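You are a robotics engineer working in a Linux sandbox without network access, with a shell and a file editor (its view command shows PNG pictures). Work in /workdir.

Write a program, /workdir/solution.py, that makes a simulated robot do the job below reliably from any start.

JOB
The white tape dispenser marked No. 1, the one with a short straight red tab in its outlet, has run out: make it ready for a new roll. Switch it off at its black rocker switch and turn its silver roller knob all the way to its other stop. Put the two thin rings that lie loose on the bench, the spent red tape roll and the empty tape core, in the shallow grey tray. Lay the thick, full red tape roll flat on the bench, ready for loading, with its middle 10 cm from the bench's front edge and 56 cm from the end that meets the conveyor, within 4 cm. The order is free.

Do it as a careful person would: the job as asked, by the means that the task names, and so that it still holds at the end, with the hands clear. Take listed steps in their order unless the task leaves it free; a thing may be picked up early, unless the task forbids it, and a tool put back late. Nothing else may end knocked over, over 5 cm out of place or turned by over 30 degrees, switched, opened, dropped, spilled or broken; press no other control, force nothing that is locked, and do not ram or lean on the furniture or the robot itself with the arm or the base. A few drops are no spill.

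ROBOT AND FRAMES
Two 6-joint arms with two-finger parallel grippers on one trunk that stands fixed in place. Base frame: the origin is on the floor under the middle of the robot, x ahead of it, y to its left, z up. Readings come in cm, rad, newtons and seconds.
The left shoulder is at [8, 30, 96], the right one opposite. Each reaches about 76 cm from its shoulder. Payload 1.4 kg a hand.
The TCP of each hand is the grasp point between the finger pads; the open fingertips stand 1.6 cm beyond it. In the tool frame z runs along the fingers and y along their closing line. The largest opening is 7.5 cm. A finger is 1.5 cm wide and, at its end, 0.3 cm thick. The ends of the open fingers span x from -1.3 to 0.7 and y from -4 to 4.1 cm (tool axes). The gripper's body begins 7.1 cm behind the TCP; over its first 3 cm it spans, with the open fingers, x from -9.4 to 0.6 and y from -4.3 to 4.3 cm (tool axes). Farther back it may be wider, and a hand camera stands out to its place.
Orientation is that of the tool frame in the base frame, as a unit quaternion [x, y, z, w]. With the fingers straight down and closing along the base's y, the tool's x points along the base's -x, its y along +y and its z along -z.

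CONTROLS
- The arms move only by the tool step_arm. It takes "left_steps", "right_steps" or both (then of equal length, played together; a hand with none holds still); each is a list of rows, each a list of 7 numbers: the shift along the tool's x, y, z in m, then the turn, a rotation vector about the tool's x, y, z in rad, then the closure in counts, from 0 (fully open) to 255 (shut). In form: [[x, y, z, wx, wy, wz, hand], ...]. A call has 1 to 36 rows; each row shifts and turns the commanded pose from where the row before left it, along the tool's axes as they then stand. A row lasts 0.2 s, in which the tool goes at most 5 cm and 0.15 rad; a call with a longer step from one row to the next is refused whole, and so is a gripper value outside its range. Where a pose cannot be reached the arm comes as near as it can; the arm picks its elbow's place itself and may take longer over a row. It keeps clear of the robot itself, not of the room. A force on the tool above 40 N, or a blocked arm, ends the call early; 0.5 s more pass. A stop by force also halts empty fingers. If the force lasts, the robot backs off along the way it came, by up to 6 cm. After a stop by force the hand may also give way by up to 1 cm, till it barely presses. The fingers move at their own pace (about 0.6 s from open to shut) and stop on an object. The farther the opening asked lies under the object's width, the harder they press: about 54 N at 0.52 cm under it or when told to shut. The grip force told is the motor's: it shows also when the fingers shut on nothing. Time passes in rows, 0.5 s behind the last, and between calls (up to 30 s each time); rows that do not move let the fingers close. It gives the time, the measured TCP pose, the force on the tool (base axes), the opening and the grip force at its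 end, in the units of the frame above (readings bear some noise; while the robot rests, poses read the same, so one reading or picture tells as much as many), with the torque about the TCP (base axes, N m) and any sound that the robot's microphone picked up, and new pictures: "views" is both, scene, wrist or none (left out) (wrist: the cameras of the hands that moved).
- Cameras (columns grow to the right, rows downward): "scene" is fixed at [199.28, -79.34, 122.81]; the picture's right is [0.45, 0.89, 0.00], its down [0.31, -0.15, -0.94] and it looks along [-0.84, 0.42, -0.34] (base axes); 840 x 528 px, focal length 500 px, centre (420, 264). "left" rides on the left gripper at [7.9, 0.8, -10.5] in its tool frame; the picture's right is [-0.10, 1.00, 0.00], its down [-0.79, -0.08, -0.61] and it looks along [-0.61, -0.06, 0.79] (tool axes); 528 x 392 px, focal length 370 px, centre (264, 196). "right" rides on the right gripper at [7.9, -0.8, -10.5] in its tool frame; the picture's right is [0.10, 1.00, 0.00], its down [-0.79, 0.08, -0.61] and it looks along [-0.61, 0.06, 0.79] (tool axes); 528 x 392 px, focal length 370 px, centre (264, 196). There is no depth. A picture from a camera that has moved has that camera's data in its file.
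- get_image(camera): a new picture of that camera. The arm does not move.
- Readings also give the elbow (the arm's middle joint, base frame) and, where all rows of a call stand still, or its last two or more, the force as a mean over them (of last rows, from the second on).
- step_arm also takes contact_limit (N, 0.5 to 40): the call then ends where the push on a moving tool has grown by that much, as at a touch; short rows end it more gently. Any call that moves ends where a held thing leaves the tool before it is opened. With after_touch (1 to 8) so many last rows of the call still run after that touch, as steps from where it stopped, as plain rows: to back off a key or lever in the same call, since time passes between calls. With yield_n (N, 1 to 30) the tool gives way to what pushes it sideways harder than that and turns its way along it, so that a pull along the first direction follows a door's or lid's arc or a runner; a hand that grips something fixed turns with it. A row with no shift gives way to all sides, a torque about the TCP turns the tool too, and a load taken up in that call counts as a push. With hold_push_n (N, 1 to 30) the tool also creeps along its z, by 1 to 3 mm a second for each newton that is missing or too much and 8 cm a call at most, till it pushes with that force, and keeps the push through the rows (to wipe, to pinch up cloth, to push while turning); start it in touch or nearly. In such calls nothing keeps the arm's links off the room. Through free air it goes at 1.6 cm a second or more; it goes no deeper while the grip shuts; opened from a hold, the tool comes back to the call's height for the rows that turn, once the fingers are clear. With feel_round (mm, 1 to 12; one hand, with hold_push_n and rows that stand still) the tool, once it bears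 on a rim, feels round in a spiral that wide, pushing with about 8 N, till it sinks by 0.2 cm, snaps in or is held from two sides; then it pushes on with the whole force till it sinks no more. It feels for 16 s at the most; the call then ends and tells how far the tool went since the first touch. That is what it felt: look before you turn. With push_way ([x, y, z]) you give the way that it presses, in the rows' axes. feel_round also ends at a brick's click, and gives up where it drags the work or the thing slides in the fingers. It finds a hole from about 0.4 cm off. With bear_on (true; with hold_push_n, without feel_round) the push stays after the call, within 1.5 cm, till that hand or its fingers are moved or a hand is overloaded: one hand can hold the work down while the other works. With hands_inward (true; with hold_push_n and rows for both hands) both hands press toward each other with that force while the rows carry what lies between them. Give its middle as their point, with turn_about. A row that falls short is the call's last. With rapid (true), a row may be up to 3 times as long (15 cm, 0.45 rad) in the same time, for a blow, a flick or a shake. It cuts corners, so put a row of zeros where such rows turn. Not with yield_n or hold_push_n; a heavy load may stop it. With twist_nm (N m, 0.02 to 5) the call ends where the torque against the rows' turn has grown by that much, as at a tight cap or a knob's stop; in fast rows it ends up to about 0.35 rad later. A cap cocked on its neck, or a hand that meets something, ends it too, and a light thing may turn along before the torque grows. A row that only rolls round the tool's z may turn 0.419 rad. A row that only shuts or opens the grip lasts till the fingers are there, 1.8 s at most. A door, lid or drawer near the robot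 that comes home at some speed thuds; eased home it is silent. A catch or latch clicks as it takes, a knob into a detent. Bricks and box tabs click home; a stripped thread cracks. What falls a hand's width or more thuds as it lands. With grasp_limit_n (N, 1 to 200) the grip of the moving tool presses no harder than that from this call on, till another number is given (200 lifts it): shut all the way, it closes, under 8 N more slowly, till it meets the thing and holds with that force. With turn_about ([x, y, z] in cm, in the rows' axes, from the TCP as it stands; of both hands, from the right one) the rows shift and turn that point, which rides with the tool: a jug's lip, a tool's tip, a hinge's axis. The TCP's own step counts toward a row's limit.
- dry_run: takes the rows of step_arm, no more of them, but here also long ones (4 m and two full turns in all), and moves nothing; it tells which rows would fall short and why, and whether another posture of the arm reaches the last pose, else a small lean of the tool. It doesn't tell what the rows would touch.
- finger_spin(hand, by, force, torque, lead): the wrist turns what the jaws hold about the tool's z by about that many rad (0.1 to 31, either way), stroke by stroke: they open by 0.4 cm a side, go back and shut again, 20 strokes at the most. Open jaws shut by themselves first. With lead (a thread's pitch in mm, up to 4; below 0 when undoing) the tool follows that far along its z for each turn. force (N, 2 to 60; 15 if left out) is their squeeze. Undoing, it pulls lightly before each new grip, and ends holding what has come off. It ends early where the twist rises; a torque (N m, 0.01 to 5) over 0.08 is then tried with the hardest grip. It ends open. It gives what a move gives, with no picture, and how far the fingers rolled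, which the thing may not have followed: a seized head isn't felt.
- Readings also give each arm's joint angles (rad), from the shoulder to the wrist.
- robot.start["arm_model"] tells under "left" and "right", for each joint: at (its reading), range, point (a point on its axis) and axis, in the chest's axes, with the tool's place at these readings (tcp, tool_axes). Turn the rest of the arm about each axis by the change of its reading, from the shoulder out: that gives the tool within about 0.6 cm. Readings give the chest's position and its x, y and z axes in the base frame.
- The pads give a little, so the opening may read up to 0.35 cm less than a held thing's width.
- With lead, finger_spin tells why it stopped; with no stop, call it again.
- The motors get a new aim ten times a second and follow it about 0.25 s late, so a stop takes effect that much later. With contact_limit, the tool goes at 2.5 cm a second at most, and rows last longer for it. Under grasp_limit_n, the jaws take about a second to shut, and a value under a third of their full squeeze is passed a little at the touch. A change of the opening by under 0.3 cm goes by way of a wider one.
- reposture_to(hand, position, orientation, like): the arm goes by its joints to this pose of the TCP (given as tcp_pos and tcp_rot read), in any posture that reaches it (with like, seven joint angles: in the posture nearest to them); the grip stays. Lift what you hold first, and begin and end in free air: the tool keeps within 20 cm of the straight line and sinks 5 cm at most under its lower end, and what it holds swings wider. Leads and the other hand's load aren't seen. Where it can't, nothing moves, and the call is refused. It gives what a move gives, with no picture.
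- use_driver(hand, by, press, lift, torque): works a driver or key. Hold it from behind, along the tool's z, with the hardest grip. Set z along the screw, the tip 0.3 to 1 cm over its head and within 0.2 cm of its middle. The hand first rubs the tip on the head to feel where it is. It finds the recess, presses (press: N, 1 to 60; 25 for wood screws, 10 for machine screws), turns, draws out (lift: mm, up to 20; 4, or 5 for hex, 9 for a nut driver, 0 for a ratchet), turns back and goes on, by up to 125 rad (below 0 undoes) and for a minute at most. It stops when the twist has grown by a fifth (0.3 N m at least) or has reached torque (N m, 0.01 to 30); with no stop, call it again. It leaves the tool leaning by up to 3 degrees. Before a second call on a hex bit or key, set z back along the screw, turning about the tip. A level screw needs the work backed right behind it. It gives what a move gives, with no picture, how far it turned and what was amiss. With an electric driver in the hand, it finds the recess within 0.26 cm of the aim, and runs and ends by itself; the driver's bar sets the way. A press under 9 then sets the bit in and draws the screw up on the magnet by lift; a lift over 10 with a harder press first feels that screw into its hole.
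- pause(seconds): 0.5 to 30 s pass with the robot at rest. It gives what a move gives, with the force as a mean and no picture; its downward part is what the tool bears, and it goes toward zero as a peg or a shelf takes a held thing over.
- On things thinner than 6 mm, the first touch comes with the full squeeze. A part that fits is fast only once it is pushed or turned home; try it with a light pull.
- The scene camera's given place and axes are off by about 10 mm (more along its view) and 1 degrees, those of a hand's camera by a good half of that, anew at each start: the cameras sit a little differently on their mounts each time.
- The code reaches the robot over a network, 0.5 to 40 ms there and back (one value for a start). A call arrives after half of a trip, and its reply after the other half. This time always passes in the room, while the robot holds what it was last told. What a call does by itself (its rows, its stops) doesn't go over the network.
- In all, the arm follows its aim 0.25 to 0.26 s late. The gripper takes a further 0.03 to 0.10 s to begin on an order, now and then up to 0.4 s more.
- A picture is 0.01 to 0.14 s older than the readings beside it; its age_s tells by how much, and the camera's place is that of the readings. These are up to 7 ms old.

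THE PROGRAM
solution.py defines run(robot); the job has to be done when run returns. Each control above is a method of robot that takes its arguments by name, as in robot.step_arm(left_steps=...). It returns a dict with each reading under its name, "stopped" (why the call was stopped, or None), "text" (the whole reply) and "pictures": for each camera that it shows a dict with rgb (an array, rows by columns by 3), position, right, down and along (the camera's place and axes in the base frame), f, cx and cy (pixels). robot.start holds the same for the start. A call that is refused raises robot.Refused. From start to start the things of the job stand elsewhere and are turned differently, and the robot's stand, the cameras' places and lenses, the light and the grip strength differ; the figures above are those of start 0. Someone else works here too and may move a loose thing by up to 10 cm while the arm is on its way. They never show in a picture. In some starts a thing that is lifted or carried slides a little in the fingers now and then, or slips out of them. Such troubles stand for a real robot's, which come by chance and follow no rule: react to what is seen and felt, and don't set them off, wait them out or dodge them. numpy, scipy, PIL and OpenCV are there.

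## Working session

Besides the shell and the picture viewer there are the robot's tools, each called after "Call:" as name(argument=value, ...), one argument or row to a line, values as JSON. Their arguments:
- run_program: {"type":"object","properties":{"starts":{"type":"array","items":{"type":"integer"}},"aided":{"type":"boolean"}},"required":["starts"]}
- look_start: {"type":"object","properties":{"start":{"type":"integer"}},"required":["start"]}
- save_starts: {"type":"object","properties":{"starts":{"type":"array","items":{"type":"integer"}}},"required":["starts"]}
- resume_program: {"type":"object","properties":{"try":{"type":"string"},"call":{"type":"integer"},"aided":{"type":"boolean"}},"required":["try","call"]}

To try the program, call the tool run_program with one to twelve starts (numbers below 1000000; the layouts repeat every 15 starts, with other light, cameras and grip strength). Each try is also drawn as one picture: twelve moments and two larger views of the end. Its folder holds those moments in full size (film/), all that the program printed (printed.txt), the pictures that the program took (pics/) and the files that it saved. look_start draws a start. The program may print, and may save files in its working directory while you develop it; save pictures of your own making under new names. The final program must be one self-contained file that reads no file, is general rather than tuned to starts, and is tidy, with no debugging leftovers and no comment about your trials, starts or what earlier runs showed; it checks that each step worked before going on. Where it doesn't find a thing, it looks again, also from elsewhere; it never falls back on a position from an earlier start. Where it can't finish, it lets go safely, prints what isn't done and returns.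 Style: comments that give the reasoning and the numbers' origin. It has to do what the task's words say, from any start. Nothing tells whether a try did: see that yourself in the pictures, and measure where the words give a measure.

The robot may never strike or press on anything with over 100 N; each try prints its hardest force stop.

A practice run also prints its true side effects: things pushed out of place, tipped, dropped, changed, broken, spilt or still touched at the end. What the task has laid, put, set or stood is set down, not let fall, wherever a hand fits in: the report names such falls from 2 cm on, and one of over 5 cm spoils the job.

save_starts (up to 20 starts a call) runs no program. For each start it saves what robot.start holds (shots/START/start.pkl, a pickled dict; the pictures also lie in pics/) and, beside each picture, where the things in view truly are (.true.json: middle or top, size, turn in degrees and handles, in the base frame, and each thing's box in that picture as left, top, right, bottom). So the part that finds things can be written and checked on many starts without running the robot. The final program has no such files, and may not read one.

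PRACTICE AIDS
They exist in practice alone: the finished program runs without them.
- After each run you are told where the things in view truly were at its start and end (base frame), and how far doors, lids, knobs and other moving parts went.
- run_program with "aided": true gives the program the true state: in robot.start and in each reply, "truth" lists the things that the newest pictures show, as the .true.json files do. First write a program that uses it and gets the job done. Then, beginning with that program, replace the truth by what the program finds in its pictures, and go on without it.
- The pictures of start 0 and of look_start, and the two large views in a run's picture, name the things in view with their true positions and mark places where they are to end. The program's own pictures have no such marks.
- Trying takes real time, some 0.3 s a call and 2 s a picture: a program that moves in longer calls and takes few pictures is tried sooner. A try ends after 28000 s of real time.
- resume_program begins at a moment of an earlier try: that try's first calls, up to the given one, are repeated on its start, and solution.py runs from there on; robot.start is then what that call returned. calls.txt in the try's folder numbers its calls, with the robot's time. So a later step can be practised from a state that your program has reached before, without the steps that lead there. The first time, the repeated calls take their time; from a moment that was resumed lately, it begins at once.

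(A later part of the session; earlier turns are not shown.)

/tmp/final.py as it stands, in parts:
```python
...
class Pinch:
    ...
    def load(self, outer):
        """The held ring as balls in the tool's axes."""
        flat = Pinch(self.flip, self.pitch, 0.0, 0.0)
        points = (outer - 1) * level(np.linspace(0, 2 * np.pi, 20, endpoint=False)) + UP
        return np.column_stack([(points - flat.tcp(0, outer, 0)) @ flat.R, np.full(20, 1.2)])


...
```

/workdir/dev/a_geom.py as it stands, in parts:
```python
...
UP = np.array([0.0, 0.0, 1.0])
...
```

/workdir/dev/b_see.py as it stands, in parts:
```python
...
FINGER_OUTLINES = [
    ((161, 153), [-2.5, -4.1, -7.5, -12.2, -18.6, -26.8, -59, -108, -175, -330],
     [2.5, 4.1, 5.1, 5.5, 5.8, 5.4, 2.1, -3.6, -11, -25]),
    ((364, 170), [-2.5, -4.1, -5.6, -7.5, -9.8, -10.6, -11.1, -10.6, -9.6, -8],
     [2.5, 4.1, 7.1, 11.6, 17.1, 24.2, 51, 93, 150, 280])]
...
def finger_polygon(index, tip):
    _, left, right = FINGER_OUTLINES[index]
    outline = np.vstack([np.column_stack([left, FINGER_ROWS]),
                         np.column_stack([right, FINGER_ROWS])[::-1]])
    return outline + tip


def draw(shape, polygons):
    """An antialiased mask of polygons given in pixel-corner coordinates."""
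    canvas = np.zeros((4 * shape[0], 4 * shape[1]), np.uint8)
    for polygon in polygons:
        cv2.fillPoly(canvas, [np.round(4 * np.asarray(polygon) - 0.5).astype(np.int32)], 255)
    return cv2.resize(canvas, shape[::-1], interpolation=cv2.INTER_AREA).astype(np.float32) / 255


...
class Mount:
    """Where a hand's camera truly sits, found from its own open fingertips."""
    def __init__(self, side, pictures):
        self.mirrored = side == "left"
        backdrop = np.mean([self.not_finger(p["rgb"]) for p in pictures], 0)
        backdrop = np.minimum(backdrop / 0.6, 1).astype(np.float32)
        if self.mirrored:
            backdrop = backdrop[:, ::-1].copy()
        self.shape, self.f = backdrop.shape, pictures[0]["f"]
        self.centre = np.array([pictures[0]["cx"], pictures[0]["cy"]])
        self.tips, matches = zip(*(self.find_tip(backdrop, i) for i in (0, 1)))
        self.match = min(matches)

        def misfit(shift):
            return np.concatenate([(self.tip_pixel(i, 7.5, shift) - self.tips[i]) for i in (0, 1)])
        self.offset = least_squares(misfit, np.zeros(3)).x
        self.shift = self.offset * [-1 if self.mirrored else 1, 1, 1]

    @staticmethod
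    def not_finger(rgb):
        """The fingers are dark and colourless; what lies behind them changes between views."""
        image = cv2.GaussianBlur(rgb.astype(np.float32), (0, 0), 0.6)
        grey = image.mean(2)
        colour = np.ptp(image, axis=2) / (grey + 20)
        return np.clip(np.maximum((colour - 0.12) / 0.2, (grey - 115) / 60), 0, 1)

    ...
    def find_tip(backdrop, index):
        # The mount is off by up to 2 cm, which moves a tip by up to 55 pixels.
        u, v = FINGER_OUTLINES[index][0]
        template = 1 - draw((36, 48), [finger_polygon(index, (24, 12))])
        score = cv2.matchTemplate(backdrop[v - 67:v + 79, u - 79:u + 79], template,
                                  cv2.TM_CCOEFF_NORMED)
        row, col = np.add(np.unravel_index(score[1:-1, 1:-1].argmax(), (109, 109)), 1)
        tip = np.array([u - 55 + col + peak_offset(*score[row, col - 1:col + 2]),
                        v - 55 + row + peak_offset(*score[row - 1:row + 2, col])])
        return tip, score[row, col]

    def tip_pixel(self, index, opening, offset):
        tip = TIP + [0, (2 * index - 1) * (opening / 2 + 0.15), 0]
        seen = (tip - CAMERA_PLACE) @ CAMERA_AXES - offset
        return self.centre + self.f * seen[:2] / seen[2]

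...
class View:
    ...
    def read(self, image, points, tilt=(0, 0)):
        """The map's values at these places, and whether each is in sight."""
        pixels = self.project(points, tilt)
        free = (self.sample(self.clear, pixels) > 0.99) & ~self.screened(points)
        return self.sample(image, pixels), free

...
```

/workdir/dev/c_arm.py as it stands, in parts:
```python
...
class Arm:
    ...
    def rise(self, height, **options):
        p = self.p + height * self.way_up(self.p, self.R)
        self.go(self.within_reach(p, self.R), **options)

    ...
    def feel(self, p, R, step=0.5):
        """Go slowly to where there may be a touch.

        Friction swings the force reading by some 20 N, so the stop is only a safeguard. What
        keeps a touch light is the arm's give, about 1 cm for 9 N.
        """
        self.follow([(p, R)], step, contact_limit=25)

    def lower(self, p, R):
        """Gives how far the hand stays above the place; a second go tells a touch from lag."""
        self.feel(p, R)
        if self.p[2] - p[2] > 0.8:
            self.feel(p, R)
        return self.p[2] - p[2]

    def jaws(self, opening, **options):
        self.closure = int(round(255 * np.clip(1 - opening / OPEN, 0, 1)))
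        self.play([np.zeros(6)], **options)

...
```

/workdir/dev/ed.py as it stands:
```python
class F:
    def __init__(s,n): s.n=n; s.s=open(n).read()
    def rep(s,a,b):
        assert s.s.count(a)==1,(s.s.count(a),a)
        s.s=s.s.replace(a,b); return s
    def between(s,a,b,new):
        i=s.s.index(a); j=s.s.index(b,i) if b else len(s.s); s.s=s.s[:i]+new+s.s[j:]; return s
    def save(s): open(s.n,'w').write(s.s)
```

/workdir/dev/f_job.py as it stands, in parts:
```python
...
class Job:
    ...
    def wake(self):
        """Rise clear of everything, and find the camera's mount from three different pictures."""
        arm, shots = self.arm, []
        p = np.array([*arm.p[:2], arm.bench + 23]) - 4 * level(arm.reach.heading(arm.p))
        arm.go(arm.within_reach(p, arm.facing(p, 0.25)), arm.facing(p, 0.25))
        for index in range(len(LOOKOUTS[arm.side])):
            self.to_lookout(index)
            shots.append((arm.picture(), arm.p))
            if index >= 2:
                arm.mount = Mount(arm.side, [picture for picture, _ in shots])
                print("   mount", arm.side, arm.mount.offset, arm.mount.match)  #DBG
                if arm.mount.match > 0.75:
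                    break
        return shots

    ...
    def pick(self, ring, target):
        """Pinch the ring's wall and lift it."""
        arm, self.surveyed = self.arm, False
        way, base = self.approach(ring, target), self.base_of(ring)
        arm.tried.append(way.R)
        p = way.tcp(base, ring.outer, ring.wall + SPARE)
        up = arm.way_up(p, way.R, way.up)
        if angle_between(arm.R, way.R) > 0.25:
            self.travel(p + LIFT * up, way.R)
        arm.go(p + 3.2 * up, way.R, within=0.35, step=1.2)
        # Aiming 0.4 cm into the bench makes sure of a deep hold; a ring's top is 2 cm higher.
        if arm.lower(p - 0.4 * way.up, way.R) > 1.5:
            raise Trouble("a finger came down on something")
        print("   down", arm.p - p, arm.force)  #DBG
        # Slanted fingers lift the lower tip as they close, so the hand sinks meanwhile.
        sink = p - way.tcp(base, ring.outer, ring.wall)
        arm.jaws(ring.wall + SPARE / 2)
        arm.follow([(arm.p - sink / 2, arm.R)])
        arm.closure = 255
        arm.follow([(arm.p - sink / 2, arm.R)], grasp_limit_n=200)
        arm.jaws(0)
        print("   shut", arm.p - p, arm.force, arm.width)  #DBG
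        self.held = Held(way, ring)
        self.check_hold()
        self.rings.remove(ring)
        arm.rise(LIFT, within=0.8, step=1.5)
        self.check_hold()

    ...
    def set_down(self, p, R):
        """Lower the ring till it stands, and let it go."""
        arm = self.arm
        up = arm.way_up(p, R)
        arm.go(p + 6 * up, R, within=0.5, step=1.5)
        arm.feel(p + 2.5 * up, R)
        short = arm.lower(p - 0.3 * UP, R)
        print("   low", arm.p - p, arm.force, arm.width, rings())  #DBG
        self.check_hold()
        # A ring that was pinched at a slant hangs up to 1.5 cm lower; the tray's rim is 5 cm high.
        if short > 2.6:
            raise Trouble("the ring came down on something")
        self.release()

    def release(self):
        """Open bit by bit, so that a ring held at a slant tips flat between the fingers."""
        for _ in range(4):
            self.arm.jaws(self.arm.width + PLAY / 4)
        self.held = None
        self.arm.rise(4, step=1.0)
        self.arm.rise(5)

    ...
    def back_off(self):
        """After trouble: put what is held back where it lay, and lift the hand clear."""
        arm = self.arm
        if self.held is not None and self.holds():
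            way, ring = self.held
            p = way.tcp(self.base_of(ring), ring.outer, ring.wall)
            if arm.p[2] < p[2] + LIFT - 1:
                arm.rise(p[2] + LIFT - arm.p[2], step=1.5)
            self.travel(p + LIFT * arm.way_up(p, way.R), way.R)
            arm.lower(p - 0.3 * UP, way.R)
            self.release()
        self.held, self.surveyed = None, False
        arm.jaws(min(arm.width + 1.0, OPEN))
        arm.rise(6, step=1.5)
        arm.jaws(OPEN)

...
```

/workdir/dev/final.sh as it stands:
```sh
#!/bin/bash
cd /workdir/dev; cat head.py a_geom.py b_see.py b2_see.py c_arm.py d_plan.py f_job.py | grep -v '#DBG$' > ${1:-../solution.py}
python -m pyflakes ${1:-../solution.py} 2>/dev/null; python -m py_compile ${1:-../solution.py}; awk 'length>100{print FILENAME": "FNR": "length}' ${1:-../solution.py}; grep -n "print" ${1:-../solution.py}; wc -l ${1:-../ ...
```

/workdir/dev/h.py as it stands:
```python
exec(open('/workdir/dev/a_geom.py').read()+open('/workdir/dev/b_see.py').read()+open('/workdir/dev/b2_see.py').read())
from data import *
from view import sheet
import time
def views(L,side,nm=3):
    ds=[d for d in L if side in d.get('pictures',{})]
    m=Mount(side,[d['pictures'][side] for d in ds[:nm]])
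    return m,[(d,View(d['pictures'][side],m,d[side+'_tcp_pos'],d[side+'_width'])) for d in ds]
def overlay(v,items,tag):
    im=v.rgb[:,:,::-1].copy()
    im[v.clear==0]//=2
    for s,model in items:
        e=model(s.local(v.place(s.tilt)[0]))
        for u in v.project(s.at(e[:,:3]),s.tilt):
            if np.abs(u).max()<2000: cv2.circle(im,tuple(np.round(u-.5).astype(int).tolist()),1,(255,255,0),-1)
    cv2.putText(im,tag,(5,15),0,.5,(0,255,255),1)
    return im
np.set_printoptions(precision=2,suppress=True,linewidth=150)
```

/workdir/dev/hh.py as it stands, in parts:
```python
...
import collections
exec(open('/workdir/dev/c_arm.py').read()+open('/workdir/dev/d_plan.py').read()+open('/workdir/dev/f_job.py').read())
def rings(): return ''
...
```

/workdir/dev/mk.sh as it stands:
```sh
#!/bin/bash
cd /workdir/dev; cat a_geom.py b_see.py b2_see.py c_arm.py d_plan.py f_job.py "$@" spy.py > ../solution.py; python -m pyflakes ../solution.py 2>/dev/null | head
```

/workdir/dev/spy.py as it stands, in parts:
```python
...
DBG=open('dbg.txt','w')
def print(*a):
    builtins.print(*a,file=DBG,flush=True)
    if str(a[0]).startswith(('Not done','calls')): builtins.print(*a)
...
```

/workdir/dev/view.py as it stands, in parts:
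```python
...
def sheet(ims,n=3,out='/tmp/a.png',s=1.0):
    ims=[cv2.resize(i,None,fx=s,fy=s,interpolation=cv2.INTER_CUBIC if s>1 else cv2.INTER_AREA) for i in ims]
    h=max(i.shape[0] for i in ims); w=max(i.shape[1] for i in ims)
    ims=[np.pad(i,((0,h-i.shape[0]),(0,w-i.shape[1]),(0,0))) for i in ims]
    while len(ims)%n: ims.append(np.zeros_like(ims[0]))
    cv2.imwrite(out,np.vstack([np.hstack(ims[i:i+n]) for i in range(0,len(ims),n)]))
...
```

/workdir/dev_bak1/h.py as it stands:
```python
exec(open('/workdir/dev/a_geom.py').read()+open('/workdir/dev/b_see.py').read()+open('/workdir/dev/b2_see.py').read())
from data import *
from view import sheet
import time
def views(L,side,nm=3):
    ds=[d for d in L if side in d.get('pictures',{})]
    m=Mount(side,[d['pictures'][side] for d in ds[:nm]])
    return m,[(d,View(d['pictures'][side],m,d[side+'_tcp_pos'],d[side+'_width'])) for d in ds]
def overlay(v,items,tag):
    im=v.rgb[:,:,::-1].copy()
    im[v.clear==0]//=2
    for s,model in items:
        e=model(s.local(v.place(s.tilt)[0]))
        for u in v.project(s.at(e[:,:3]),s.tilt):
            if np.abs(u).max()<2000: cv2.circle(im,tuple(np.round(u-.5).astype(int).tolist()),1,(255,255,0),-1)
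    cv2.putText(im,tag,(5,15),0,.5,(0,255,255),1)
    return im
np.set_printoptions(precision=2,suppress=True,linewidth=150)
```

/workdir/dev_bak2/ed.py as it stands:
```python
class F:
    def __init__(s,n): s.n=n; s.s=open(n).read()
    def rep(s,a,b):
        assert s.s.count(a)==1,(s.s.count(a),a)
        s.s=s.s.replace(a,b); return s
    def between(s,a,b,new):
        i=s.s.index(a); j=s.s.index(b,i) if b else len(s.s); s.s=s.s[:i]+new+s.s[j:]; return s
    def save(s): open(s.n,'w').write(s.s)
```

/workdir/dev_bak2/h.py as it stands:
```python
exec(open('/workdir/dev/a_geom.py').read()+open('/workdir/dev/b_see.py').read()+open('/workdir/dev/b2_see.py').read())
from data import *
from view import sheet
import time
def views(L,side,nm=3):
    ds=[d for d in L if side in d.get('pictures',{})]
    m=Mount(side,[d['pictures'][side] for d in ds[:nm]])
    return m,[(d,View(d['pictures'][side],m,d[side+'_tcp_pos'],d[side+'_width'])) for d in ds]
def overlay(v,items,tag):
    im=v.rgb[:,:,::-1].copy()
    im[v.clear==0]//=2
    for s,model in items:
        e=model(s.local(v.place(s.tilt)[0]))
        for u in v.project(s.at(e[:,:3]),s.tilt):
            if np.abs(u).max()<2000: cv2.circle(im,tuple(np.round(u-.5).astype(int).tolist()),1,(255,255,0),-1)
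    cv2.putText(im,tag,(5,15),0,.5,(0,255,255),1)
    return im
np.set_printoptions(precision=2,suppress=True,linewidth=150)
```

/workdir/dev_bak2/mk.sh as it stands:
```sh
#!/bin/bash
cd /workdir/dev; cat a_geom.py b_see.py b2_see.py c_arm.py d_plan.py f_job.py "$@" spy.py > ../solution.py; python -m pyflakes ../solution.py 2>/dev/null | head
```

View /tmp/a.png

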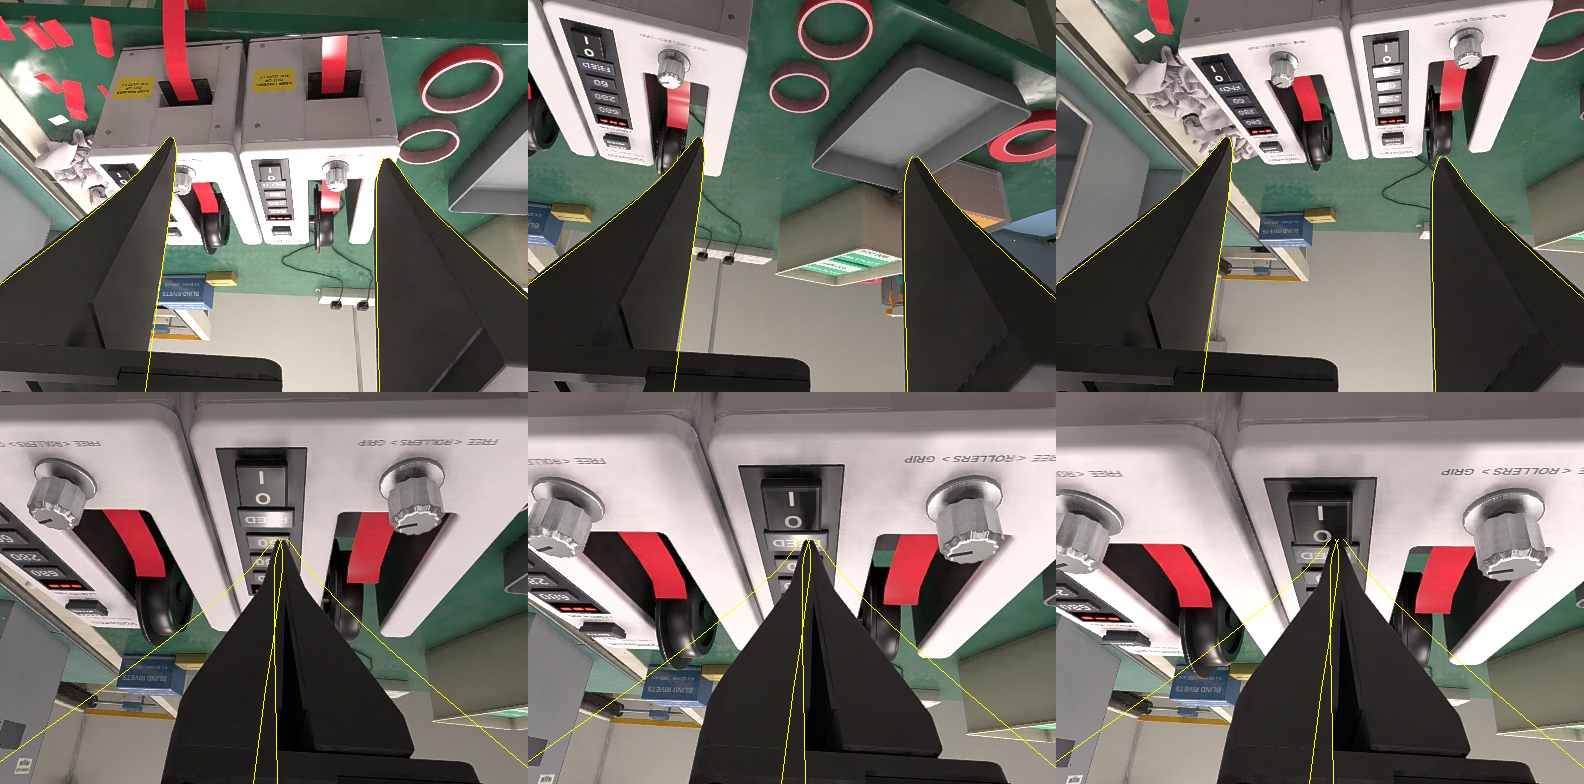

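```bash
cd /workdir/dev; ls ../runs/019_start63/pics | head -8; cat > t33.py <<'E'
from hh import *
import glob,json
fs=sorted(glob.glob('/workdir/runs/019_start63/pics/*_right.png'))[:5]; print(fs)
P=[dict(rgb=cv2.imread(f)[:,:,::-1],f=369.9,cx=264,cy=196) for f in fs]
P=P[1:4] if '000' in fs[0] else P[:3]
m=Mount('right',P); print(m.offset,m.tips,m.match)
b=np.minimum(np.mean([m.not_finger(p['rgb']) for p in P],0)/0.6,1).astype(np.float32)
ims=[]
for i in (0,1):
    u,v=FINGER_OUTLINES[i][0]; t=1-draw((36,48),[finger_polygon(i,(24,12))])
    c=b[v-67:v+79,u-79:u+79]; s=cv2.matchTemplate(c,t,cv2.TM_CCOEFF_NORMED)
    ims+= [cv2.cvtColor((c*255).astype(np.uint8),8),cv2.cvtColor((np.clip((s-.6)/.4,0,1)*255).astype(np.uint8),8)]+[p['rgb'][v-67:v+79,u-79:u+79,::-1].copy() for p in P]
sheet(ims,5,s=2)
E
python t33.py
```

```text
000_left.json
000_left.png
000_right.json
000_right.png
000_scene.json
000_scene.png
003_right.json
003_right.png
['/workdir/runs/019_start63/pics/000_right.png', '/workdir/runs/019_start63/pics/003_right.png', '/workdir/runs/019_start63/pics/005_right.png', '/workdir/runs/019_start63/pics/008_right.png', '/workdir/runs/019_start63/pics/011_right.png']
[-0.01 -0.94  2.18] (array([140., 206.]), array([386.96, 156.78])) 0.91511005
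```

View /tmp/a.png

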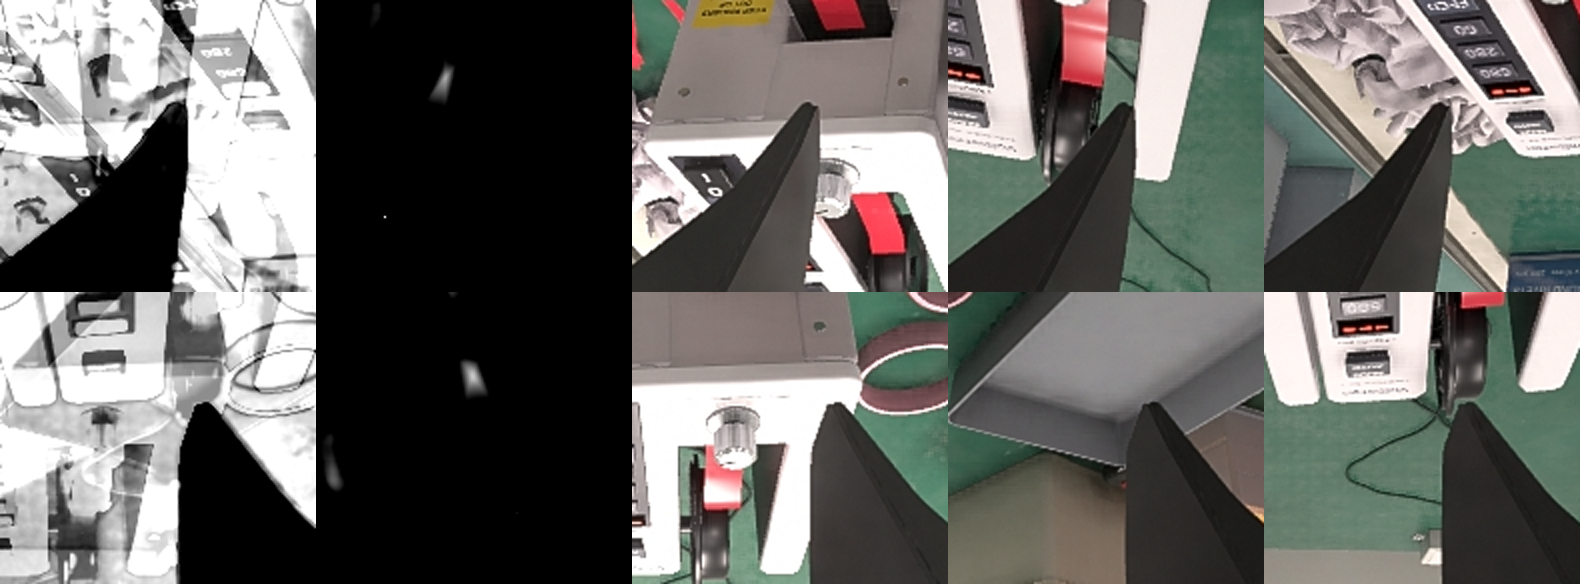

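```bash
cd /workdir/dev; cat > /tmp/e.py <<'E'
from ed import F
F('b_see.py').rep('''        self.match = min(matches)

        def misfit(shift):
            return np.concatenate([(self.tip_pixel(i, 7.5, shift) - self.tips[i]) for i in (0, 1)])
        self.offset = least_squares(misfit, np.zeros(3)).x
''','''
        def misfit(shift):
            return np.concatenate([(self.tip_pixel(i, 7.5, shift) - self.tips[i]) for i in (0, 1)])
        self.offset = least_squares(misfit, np.zeros(3)).x
        # The two tips have to agree: a degree of the camera's roll parts them by 2 pixels each.
        self.sure = min(matches) > 0.75 and np.abs(misfit(self.offset)).max() < 3.5
        self.match = min(matches), np.abs(misfit(self.offset)).max()  #DBG
''').rep('''        score = cv2.matchTemplate(backdrop[v - 67:v + 79, u - 79:u + 79], template,
                                  cv2.TM_CCOEFF_NORMED)
''','''        window = backdrop[v - 67:v + 79, u - 79:u + 79]
        mean, square = (cv2.matchTemplate(image, np.ones_like(template), cv2.TM_CCORR)
                        / template.size for image in (window, window ** 2))
        # A correlation, with a floor under the variance so that an even patch cannot score.
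        score = (cv2.matchTemplate(window, template, cv2.TM_CCOEFF) / template.size
                 / np.sqrt(template.var() * np.maximum(square - mean ** 2, 0.04)))
''').save()
F('f_job.py').rep('''if arm.mount.match > 0.75:''','''if arm.mount.sure:''').save()
E
PYTHONPATH=. python /tmp/e.py; cat > t34.py <<'E'
from hh import *
import glob,json,re
seen=set()
for r in sorted(glob.glob('/workdir/runs/01[0-9]_*')):
  for side in ('right','left'):
    fs=[f for f in sorted(glob.glob(f'{r}/pics/*_{side}.png')) if '/000_' not in f][:6]
    key=(r.split('start')[1],side)
    if len(fs)<3 or key in seen: continue
    seen.add(key)
    j=json.load(open(fs[0][:-3]+'json'))
    f=j.get('f') or j.get('focal_px') or j
    P=[dict(rgb=cv2.imread(x)[:,:,::-1],f=f,cx=264,cy=196) for x in fs]
    m=Mount(side,P[:3]); m2=Mount(side,P[:4])
    print(key,m.offset,'%.2f %.1f'%m.match,m.sure,' | 4:',m2.offset-m.offset,'%.2f %.1f'%m2.match)
E
python t34.py 2>&1 | cut -c1-130
```

```text
('10', 'left') [ 0.44 -0.47  0.75] 0.85 0.2 True  | 4: [ 0.    0.01 -0.01] 0.78 0.3
('18', 'left') [ 0.19  0.46 -1.09] 0.97 0.9 True  | 4: [-0.01  0.01 -0.01] 0.94 0.6
('23', 'left') [-0.07 -0.17  0.19] 0.92 0.9 True  | 4: [ 0.   -0.    0.02] 0.93 0.9
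('25', 'left') [-0.38  0.39  0.37] 0.92 0.2 True  | 4: [-0.   -0.01  0.  ] 0.93 0.2
('29', 'left') [-0.    0.27 -1.01] 0.98 0.6 True  | 4: [-0.    0.   -0.02] 0.95 0.4
('25', 'right') [-0.41 -0.03 -0.05] 0.90 0.2 True  | 4: [0.   0.   0.01] 0.94 0.1
('31', 'right') [ 0.64 -0.41  0.02] 0.83 0.2 True  | 4: [ 0. -0. -0.] 0.79 0.2
('31', 'left') [-0.46  0.16  1.23] 0.94 2.7 True  | 4: [ 0.01  0.01 -0.03] 0.90 2.4
('32', 'right') [0.08 0.41 0.04] 0.91 0.3 True  | 4: [-0. -0.  0.] 0.87 0.3
('32', 'left') [ 0.55 -0.11 -0.4 ] 0.80 0.5 True  | 4: [-0.    0.01  0.01] 0.82 0.8
('34', 'right') [ 0.14  0.8  -0.3 ] 0.88 0.5 True  | 4: [-0.   -0.01  0.01] 0.87 0.2
('34', 'left') [-0.5  -0.29  0.44] 0.89 0.4 True  | 4: [-0.01  0.01 -0.02] 0.91 0.3
('19', 'left') [-0.28  0.34 -0.31] 0.93 0.9 True  | 4: [-0. -0.  0.] 0.95 0.8
('16', 'left') [-0.12  0.4   0.28] 0.95 1.7 True  | 4: [-0.01  0.01 -0.01] 0.93 1.4
('17', 'left') [-0.46  0.6  -0.71] 0.87 0.3 True  | 4: [-0.   -0.01  0.  ] 0.91 0.3
('20', 'left') [ 0.76 -0.12  1.71] 0.93 1.2 True  | 4: [0.   0.01 0.01] 0.93 0.9
('36', 'right') [-0.03  0.33  1.56] 0.92 0.8 True  | 4: [-0.01  0.01 -0.02] 0.94 0.8
('36', 'left') [ 0.35  0.78 -0.21] 0.97 0.1 True  | 4: [ 0. -0. -0.] 0.97 0.3
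('40', 'right') [-0.43  0.29  0.01] 0.86 1.1 True  | 4: [-0.   -0.    0.02] 0.91 1.0
('40', 'left') [-0.77 -0.01  1.3 ] 0.80 1.7 True  | 4: [ 0.   -0.01  0.01] 0.81 2.3
('49', 'right') [-0.31  0.19  0.15] 0.92 1.5 True  | 4: [-0.01 -0.01 -0.01] 0.94 1.2
('49', 'left') [ 0.46 -0.01  0.86] 0.95 0.8 True  | 4: [ 0.   -0.01 -0.  ] 0.95 0.8
('53', 'right') [ 0.41 -0.27  0.5 ] 0.88 1.2 True  | 4: [ 0.    0.02 -0.  ] 0.91 1.0
('53', 'left') [-0.4   0.57  0.24] 0.97 0.4 True  | 4: [ 0.  0. -0.] 0.96 0.3
('57', 'right') [-0.07  0.47  0.53] 0.83 0.1 True  | 4: [-0. -0.  0.] 0.85 0.3
('57', 'left') [ 0.09  0.49 -0.7 ] 0.86 0.6 True  | 4: [-0.   -0.    0.01] 0.84 0.4
('60', 'right') [0.02 0.34 1.  ] 0.89 0.8 True  | 4: [-0.   -0.    0.01] 0.85 0.7
('60', 'left') [-0.14 -0.24  0.15] 0.95 1.5 True  | 4: [ 0.01  0.   -0.03] 0.92 1.2
('61', 'right') [ 0.05 -0.23  0.35] 0.91 0.0 True  | 4: [ 0. -0. -0.] 0.92 0.2
('61', 'left') [-0.72  0.03 -0.21] 0.98 1.8 True  | 4: [ 0.   -0.01  0.01] 0.98 2.0
('62', 'right') [ 0.15 -0.07  0.88] 0.92 0.7 True  | 4: [-0. -0.  0.] 0.91 0.7
('62', 'left') [0.38 0.26 1.28] 0.85 1.1 True  | 4: [ 0.  0. -0.] 0.88 0.9
('63', 'right') [-0.54  0.36  0.88] 0.86 0.4 True  | 4: [0.   0.   0.01] 0.83 0.5
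('63', 'left') [-0.07  0.08 -0.35] 0.97 0.7 True  | 4: [-0.   -0.    0.01] 0.92 0.8
('64', 'right') [-0.07 -0.04 -0.4 ] 0.79 0.8 True  | 4: [-0.01  0.01 -0.03] 0.87 0.3
('64', 'left') [-0.36  0.14 -0.1 ] 0.96 1.0 True  | 4: [-0.   -0.01 -0.01] 0.98 1.1
('65', 'right') [0.33 0.43 0.09] 0.88 2.6 True  | 4: [ 0.  0. -0.] 0.84 2.6
('65', 'left') [-0.29 -0.08  0.63] 0.95 0.9 True  | 4: [-0.   -0.01 -0.  ] 0.95 1.0
```

```bash
cd /workdir/dev; sed -i 's/np.abs(misfit(self.offset)).max() < 3.5/np.abs(misfit(self.offset)).max() < 4/' b_see.py; grep -B3 "left the tool" ../runs/01[0-9]*/dbg.txt | grep -E "shut|left the tool| ring " | sed 's/..\/runs\///; s/stopped in row/row/; s/the held thing left the tool; the commanded pose is now the measured one//' | cut -c1-210 | tail -24; echo; sed -n '/lay_roll/,$p' ../runs/019_start62/dbg.txt | cut -c1-170 | head -36
```

```text
012_start34/dbg.txt-   shut [ 0.66 -0.08 -0.04] [-0.6 -0.2  1.8] 2.58
012_start34/dbg.txt:   stop: row 11 (left hand):  [55.34  0.71 89.74] [-2.4  1.9 -0.8]
018_start57/dbg.txt-   ring [58.61 34.13 79.73] [] 0.93 0.93 tip [51.55 31.49 85.86] [f-1 p40 a250 s0] #157 
018_start57/dbg.txt-   shut [ 0.42  0.03 -0.03] [-2.1  0.1  1.4] 2.55
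018_start57/dbg.txt:   stop: row 1 (left hand):  [56.87 29.42 85.77] [-0.3 -0.3  0.1]
019_start62/dbg.txt-   ring [54.23 39.87 79.6 ] [] 0.83 0.83 tip [50.36 34.16 85.79] [f-1 p40 a280 s0] #151 
019_start62/dbg.txt-   shut [ 0.4  -0.06  0.07] [-0.8 -0.6  2.2] 2.54
019_start62/dbg.txt:   stop: row 1 (left hand):  [55.16 34.77 86.11] [ 1.5 -0.8  1.1]
019_start62/dbg.txt-   ring [52.78 39.86 79.2 ] [] 0.85 0.83 tip [45.95 39.41 85.68] [f-1 p40 a230 s0] #174 
019_start62/dbg.txt-   shut [0.49 0.09 0.21] [-0.2  0.7  2.6] 2.49
019_start62/dbg.txt:   stop: row 1 (left hand):  [49.82 36.19 86.16] [-4.6 -1.2 -1.2]

== lay_roll
   pinch left 0.2 2.4 [f-1 p40 a280 s0]
   ring [54.17 39.73 79.71] [] 0.85 0.72 tip [47.9  33.39 89.71] [f-1 p40 a280 s0] #149 
   pinch left 0.2 2.4 [f-1 p40 a280 s0]
   ring [54.23 39.87 79.6 ] [] 0.83 0.83 tip [50.36 34.16 85.79] [f-1 p40 a280 s0] #151 
   down [ 0.44 -0.04  0.12] [ 0.7 -0.9  2.5]
   shut [ 0.4  -0.06  0.07] [-0.8 -0.6  2.2] 2.54
   stop: stopped in row 1 (left hand): the held thing left the tool; the commanded pose is now the measured one [55.16 34.77 86.11] [ 1.5 -0.8  1.1]
TROUBLE the left arm was stopped on its way #159 
== lay_roll
   survey 3 flat [65.06 12.63 78.76]1.00/0.93 [60.21 12.31 79.76]1.00/1.00 [71.81 15.05 79.13]1.00/0.63 [52.74 38.83 80.12]0.93/0.95 -0.02 #169 
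   pinch left 0.3 2.5 [f-1 p40 a230 s0]
   ring [52.29 40.25 78.94] [] 0.93 0.57 tip [43.56 39.9  90.38] [f-1 p40 a230 s0] #172 
   pinch left 0.3 2.5 [f-1 p40 a230 s0]
   ring [52.78 39.86 79.2 ] [] 0.85 0.83 tip [45.95 39.41 85.68] [f-1 p40 a230 s0] #174 
   down [0.48 0.11 0.23] [0.4 0.6 2.6]
   shut [0.49 0.09 0.21] [-0.2  0.7  2.6] 2.49
   stop: stopped in row 1 (left hand): the held thing left the tool; the commanded pose is now the measured one [49.82 36.19 86.16] [-4.6 -1.2 -1.2]
TROUBLE the left arm was stopped on its way #183 
== lay_roll
   survey 3 flat [65.1  12.72 78.71]1.00/0.90 [60.57 12.21 79.45]1.00/1.00 [72.61 15.13 78.76]1.00/0.67 [51.91 38.87 79.88]0.96/0.97 -0.02 #193 
   pinch left 0.4 2.5 [f-1 p30 a190 s0]
   ring [51.19 40.53 78.7 ] [] 0.95 0.53 tip [45.81 43.4  90.8 ] [f-1 p30 a190 s0] #196 
   pinch left 0.4 2.5 [f-1 p30 a190 s0]
   ring [51.39 40.24 78.67] [] 0.9 0.8 tip [45.57 43.25 86.08] [f-1 p30 a190 s0] #198 
   down [ 0.18  0.   -0.15] [0.5 0.3 1.4]
   shut [ 0.12 -0.04 -0.25] [-0.1 -0.1  2.2] 2.51
   place [59.06 -3.73 78.67] 2.1 [f-1 p30 a210 s7]
   low [ 0.49 -0.39  0.61] [ 1.1 -1.3  3.2] 2.51 #213 
   survey 3 flat [65.15 12.75 78.43]1.00/0.85 [60.87 12.11 79.13]1.00/1.00 [73.01 15.06 78.48]1.00/0.63 [59.34 -4.56 79.36]0.93/1.00 -0.02 #226 
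   goal [59.06 -3.73 78.67] [59.34 -4.56 79.36]
== clear_rings
== park
calls 228 time 379.5 real 475 cpu 81
```

```bash
cd /workdir/dev; grep -B6 -A3 "TROUBLE" ../runs/019_start60/dbg.txt | cut -c1-190; echo; grep -B7 -A3 "TROUBLE" ../runs/019_start65/dbg.txt | cut -c1-190; echo;  grep -B4 -A3 "TROUBLE a ring" ../runs/019_start63/dbg.txt | cut -c1-190
```

```text
   survey 3 flat [65.36  9.73 77.73]1.00/0.93 [63.41 13.7  78.18]1.00/1.00 [71.56  9.86 77.68]0.91/0.97 [57.02 30.12 78.51]0.98/1.00 0.01 #144 
== lay_roll
   pinch left 0.2 0.5 [f-1 p40 a240 s0]
   ring [57.11 29.8  78.01] [] 0.86 0.81 tip [48.1  29.52 88.53] [f-1 p40 a240 s0] #147 
   pinch left 0.2 0.5 [f-1 p40 a230 s0]
   ring [54.71 30.67 78.19] [] 0.2 0.84 tip [49.8  28.77 83.99] [f-1 p40 a230 s0] #149 
TROUBLE a ring is not where it was #149 
== lay_roll
   survey 3 flat [65.39  9.71 77.76]1.00/0.93 [63.5  13.68 78.28]1.00/1.00 [71.34  9.94 77.78]0.92/0.92 [62.25 36.05 78.6 ]0.99/1.00 0.01 #159 
   pinch left 0.3 0.6 [f-1 p40 a280 s0]

   survey 3 flat [64.95 14.32 77.75]0.96/0.85 [65.13 -3.68 78.07]1.00/1.00 [52.77 -2.55 78.62]0.98/1.00 [55.32 34.29 78.84]0.96/1.00 0.01 #80 
   pinch left 0.0 0.7 [f-1 p30 a230 s0]
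   ring [52.81 -3.05 78.65] [] 0.85 0.84 tip [45.66 -1.86 90.51] [f-1 p30 a230 s0] #83 
   pinch left 0.0 0.7 [f-1 p30 a230 s0]
   ring [52.73 -3.4  78.48] [] 0.96 0.99 tip [47.34 -3.4  85.46] [f-1 p30 a230 s0] #85 
   down [ 0.04 -0.07 -0.28] [ 0.5 -0.6  1.9]
   shut [-0.07 -0.12 -0.36] [-4.1  5.4  0.7] 0.0
TROUBLE the ring is not in the fingers #94 
== clear_rings
   survey 3 flat [65.02 14.47 77.84]0.98/0.85 [64.9  -3.34 78.48]0.98/1.00 [55.04 -1.13 79.12]0.98/1.00 [55.04 34.23 79.13]0.96/1.00 0.01 #104 
   pinch left 0.4 1.1 [f-1 p30 a200 s0]

   pinch left 0.1 2.0 [f-1 p30 a220 s0]
   ring [53.56 30.04 78.64] [] 0.89 0.8 tip [47.16 31.34 89.3 ] [f-1 p30 a220 s0] #196 
   pinch left 0.1 2.1 [f-1 p30 a220 s0]
   ring [55.97 29.56 78.8 ] [] 0.12 0.91 tip [47.51 29.7  85.84] [f-1 p30 a220 s0] #198 
TROUBLE a ring is not where it was #198 
== lay_roll
   survey 3 flat [60.51  9.76 77.75]1.00/0.91 [55.07 10.55 79.1 ]1.00/1.00 [66.12 13.86 78.31]1.00/0.86 [53.13 36.64 79.1 ]0.97/0.98 0.01 #208 
   pinch left 0.0 2.0 [f-1 p30 a270 s0]
```

```bash
cd /workdir/dev; cat > t35.py <<'E'
import glob,re
for r in sorted(glob.glob('/workdir/runs/01[2389]_*')):
    try: t=open(r+'/dbg.txt').read().splitlines()
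    except: continue
    out=[]
    for i,l in enumerate(t):
        if l.startswith('   down'):
            z=[x for x in t[:i] if x.startswith('   ring')][-1]
            zz=float(re.findall(r'-?\d+\.?\d*',z)[2]); n=[float(x) for x in re.findall(r'-?\d+\.?\d*',l)]
            w=t[i+1].split()[-1]
            out.append(f"z{zz:.1f} d{n[2]:+.1f} F{n[5]:.0f} w{w}{' SLIP' if 'left the tool' in t[i+2] else ''}")
    print(r[-11:],' | '.join(out))
E
python t35.py
```

```text
012_start25 z78.8 d-0.1 F1 w0.39 | z77.4 d+0.1 F-1 w0.21 | z77.4 d-0.1 F3 w0.25 | z78.4 d+0.2 F4 w0.27 | z78.3 d-0.0 F2 w2.55
012_start31 z78.2 d-0.4 F1 w0.35 | z77.5 d+0.0 F3 w0.26 | z77.6 d+0.2 F1 w2.51
012_start32 z79.1 d+0.6 F6 w0.01 | z79.5 d+0.2 F2 w0.37 | z79.4 d-0.0 F1 w0.29 | z79.5 d-0.2 F2 w2.56
012_start34 z78.4 d-0.2 F1 w0.4 | z78.2 d+0.1 F1 w0.21 | z77.9 d+0.0 F1 w2.58
013_start16 
013_start19 
018_start36 z79.5 d+0.1 F2 w0.36 | z79.7 d-0.1 F1 w0.29 | z79.1 d+0.2 F0 w2.52
018_start40 z78.7 d+0.2 F2 w0.38 | z77.4 d+0.2 F2 w0.2 | z78.4 d+0.1 F2 w0.26 | z78.2 d+0.0 F3 w2.55
018_start49 z78.4 d-0.1 F2 w0.3 | z78.2 d+0.1 F2 w0.3 | z77.9 d-0.1 F5 w2.55
018_start53 z78.2 d-0.1 F2 w0.37 | z78.2 d+0.5 F5 w0.26 | z78.8 d+0.1 F0 w2.56
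018_start57 z79.3 d-0.2 F4 w0.38 | z79.4 d+0.1 F1 w0.28 | z79.7 d+0.0 F3 w2.55 SLIP
019_start53 z78.3 d-0.2 F1 w0.35 | z78.2 d+0.3 F3 w0.32 | z78.8 d+0.1 F3 w2.57
019_start57 z79.4 d-0.1 F2 w0.39 | z79.4 d+0.1 F2 w0.28 | z79.8 d+0.1 F2 w2.54
019_start60 z78.3 d-0.2 F2 w0.35 | z77.9 d+0.1 F2 w0.3 | z77.9 d-0.1 F2 w2.53
019_start61 z78.1 d-0.3 F1 w0.37 | z77.4 d+0.1 F2 w0.29 | z77.2 d+0.1 F1 w2.48
019_start62 z79.3 d+0.0 F2 w0.34 | z79.3 d+0.1 F3 w0.32 | z79.6 d+0.1 F2 w2.54 SLIP | z79.2 d+0.2 F3 w2.49 SLIP | z78.7 d-0.1 F1 w2.51
019_start63 z78.2 d+0.1 F2 w0.36 | z77.6 d+0.1 F1 w0.29 | z78.0 d+0.1 F2 w2.51
019_start64 z78.5 d-0.0 F2 w0.29 | z78.1 d+0.2 F3 w0.24 | z77.9 d+0.3 F2 w2.56
019_start65 z78.5 d-0.3 F2 w0.0 | z78.2 d-0.2 F3 w0.3 | z77.9 d+0.2 F2 w0.26 | z77.8 d+0.1 F3 w2.53
```

```bash
cd /workdir/dev; cat > /tmp/e.py <<'E'
from ed import F
F('c_arm.py').between('    def lower(self, p, R):','    def jaws(','''    def lower(self, p, R, up=UP, beyond=1.2):
        """Go down to a touch near this place; gives how far above it the hand stays.

        Heights are seen to about 1 cm, so the aim lies beyond it. The first go takes up the
        joints' lag.
        """
        self.feel(p + 0.8 * up, R)
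        self.feel(p - beyond * up, R)
        return self.p[2] - p[2]

''').save()
F('f_job.py').rep('''        # Aiming 0.4 cm into the bench makes sure of a deep hold; a ring's top is 2 cm higher.
        if arm.lower(p - 0.4 * way.up, way.R) > 1.5:
''','''        # A shallow hold slips, so the tips go down to the bench; a ring's top is 2 cm higher.
        if arm.lower(p, way.R, way.up, 1.2 if ring.flat else 0.6) > 1.1:
''').rep('''        arm.feel(p + 2.5 * up, R)
        short = arm.lower(p - 0.3 * UP, R)
''','''        arm.feel(p + 3 * up, R)
        short = arm.lower(p, R, beyond=0.8)
''').rep('''        if short > 2.6:''','''        if short > 2.3:''').rep('''            arm.lower(p - 0.3 * UP, way.R)
''','''            arm.lower(p, way.R, beyond=0.8)
''').rep('''self.arm.rise(4, step=1.0)''','''self.arm.rise(5, step=1.0)''').save()
E
PYTHONPATH=. python /tmp/e.py; ./mk.sh; cp -r ../dev ../dev_bak3
```

```text
(no output)
```

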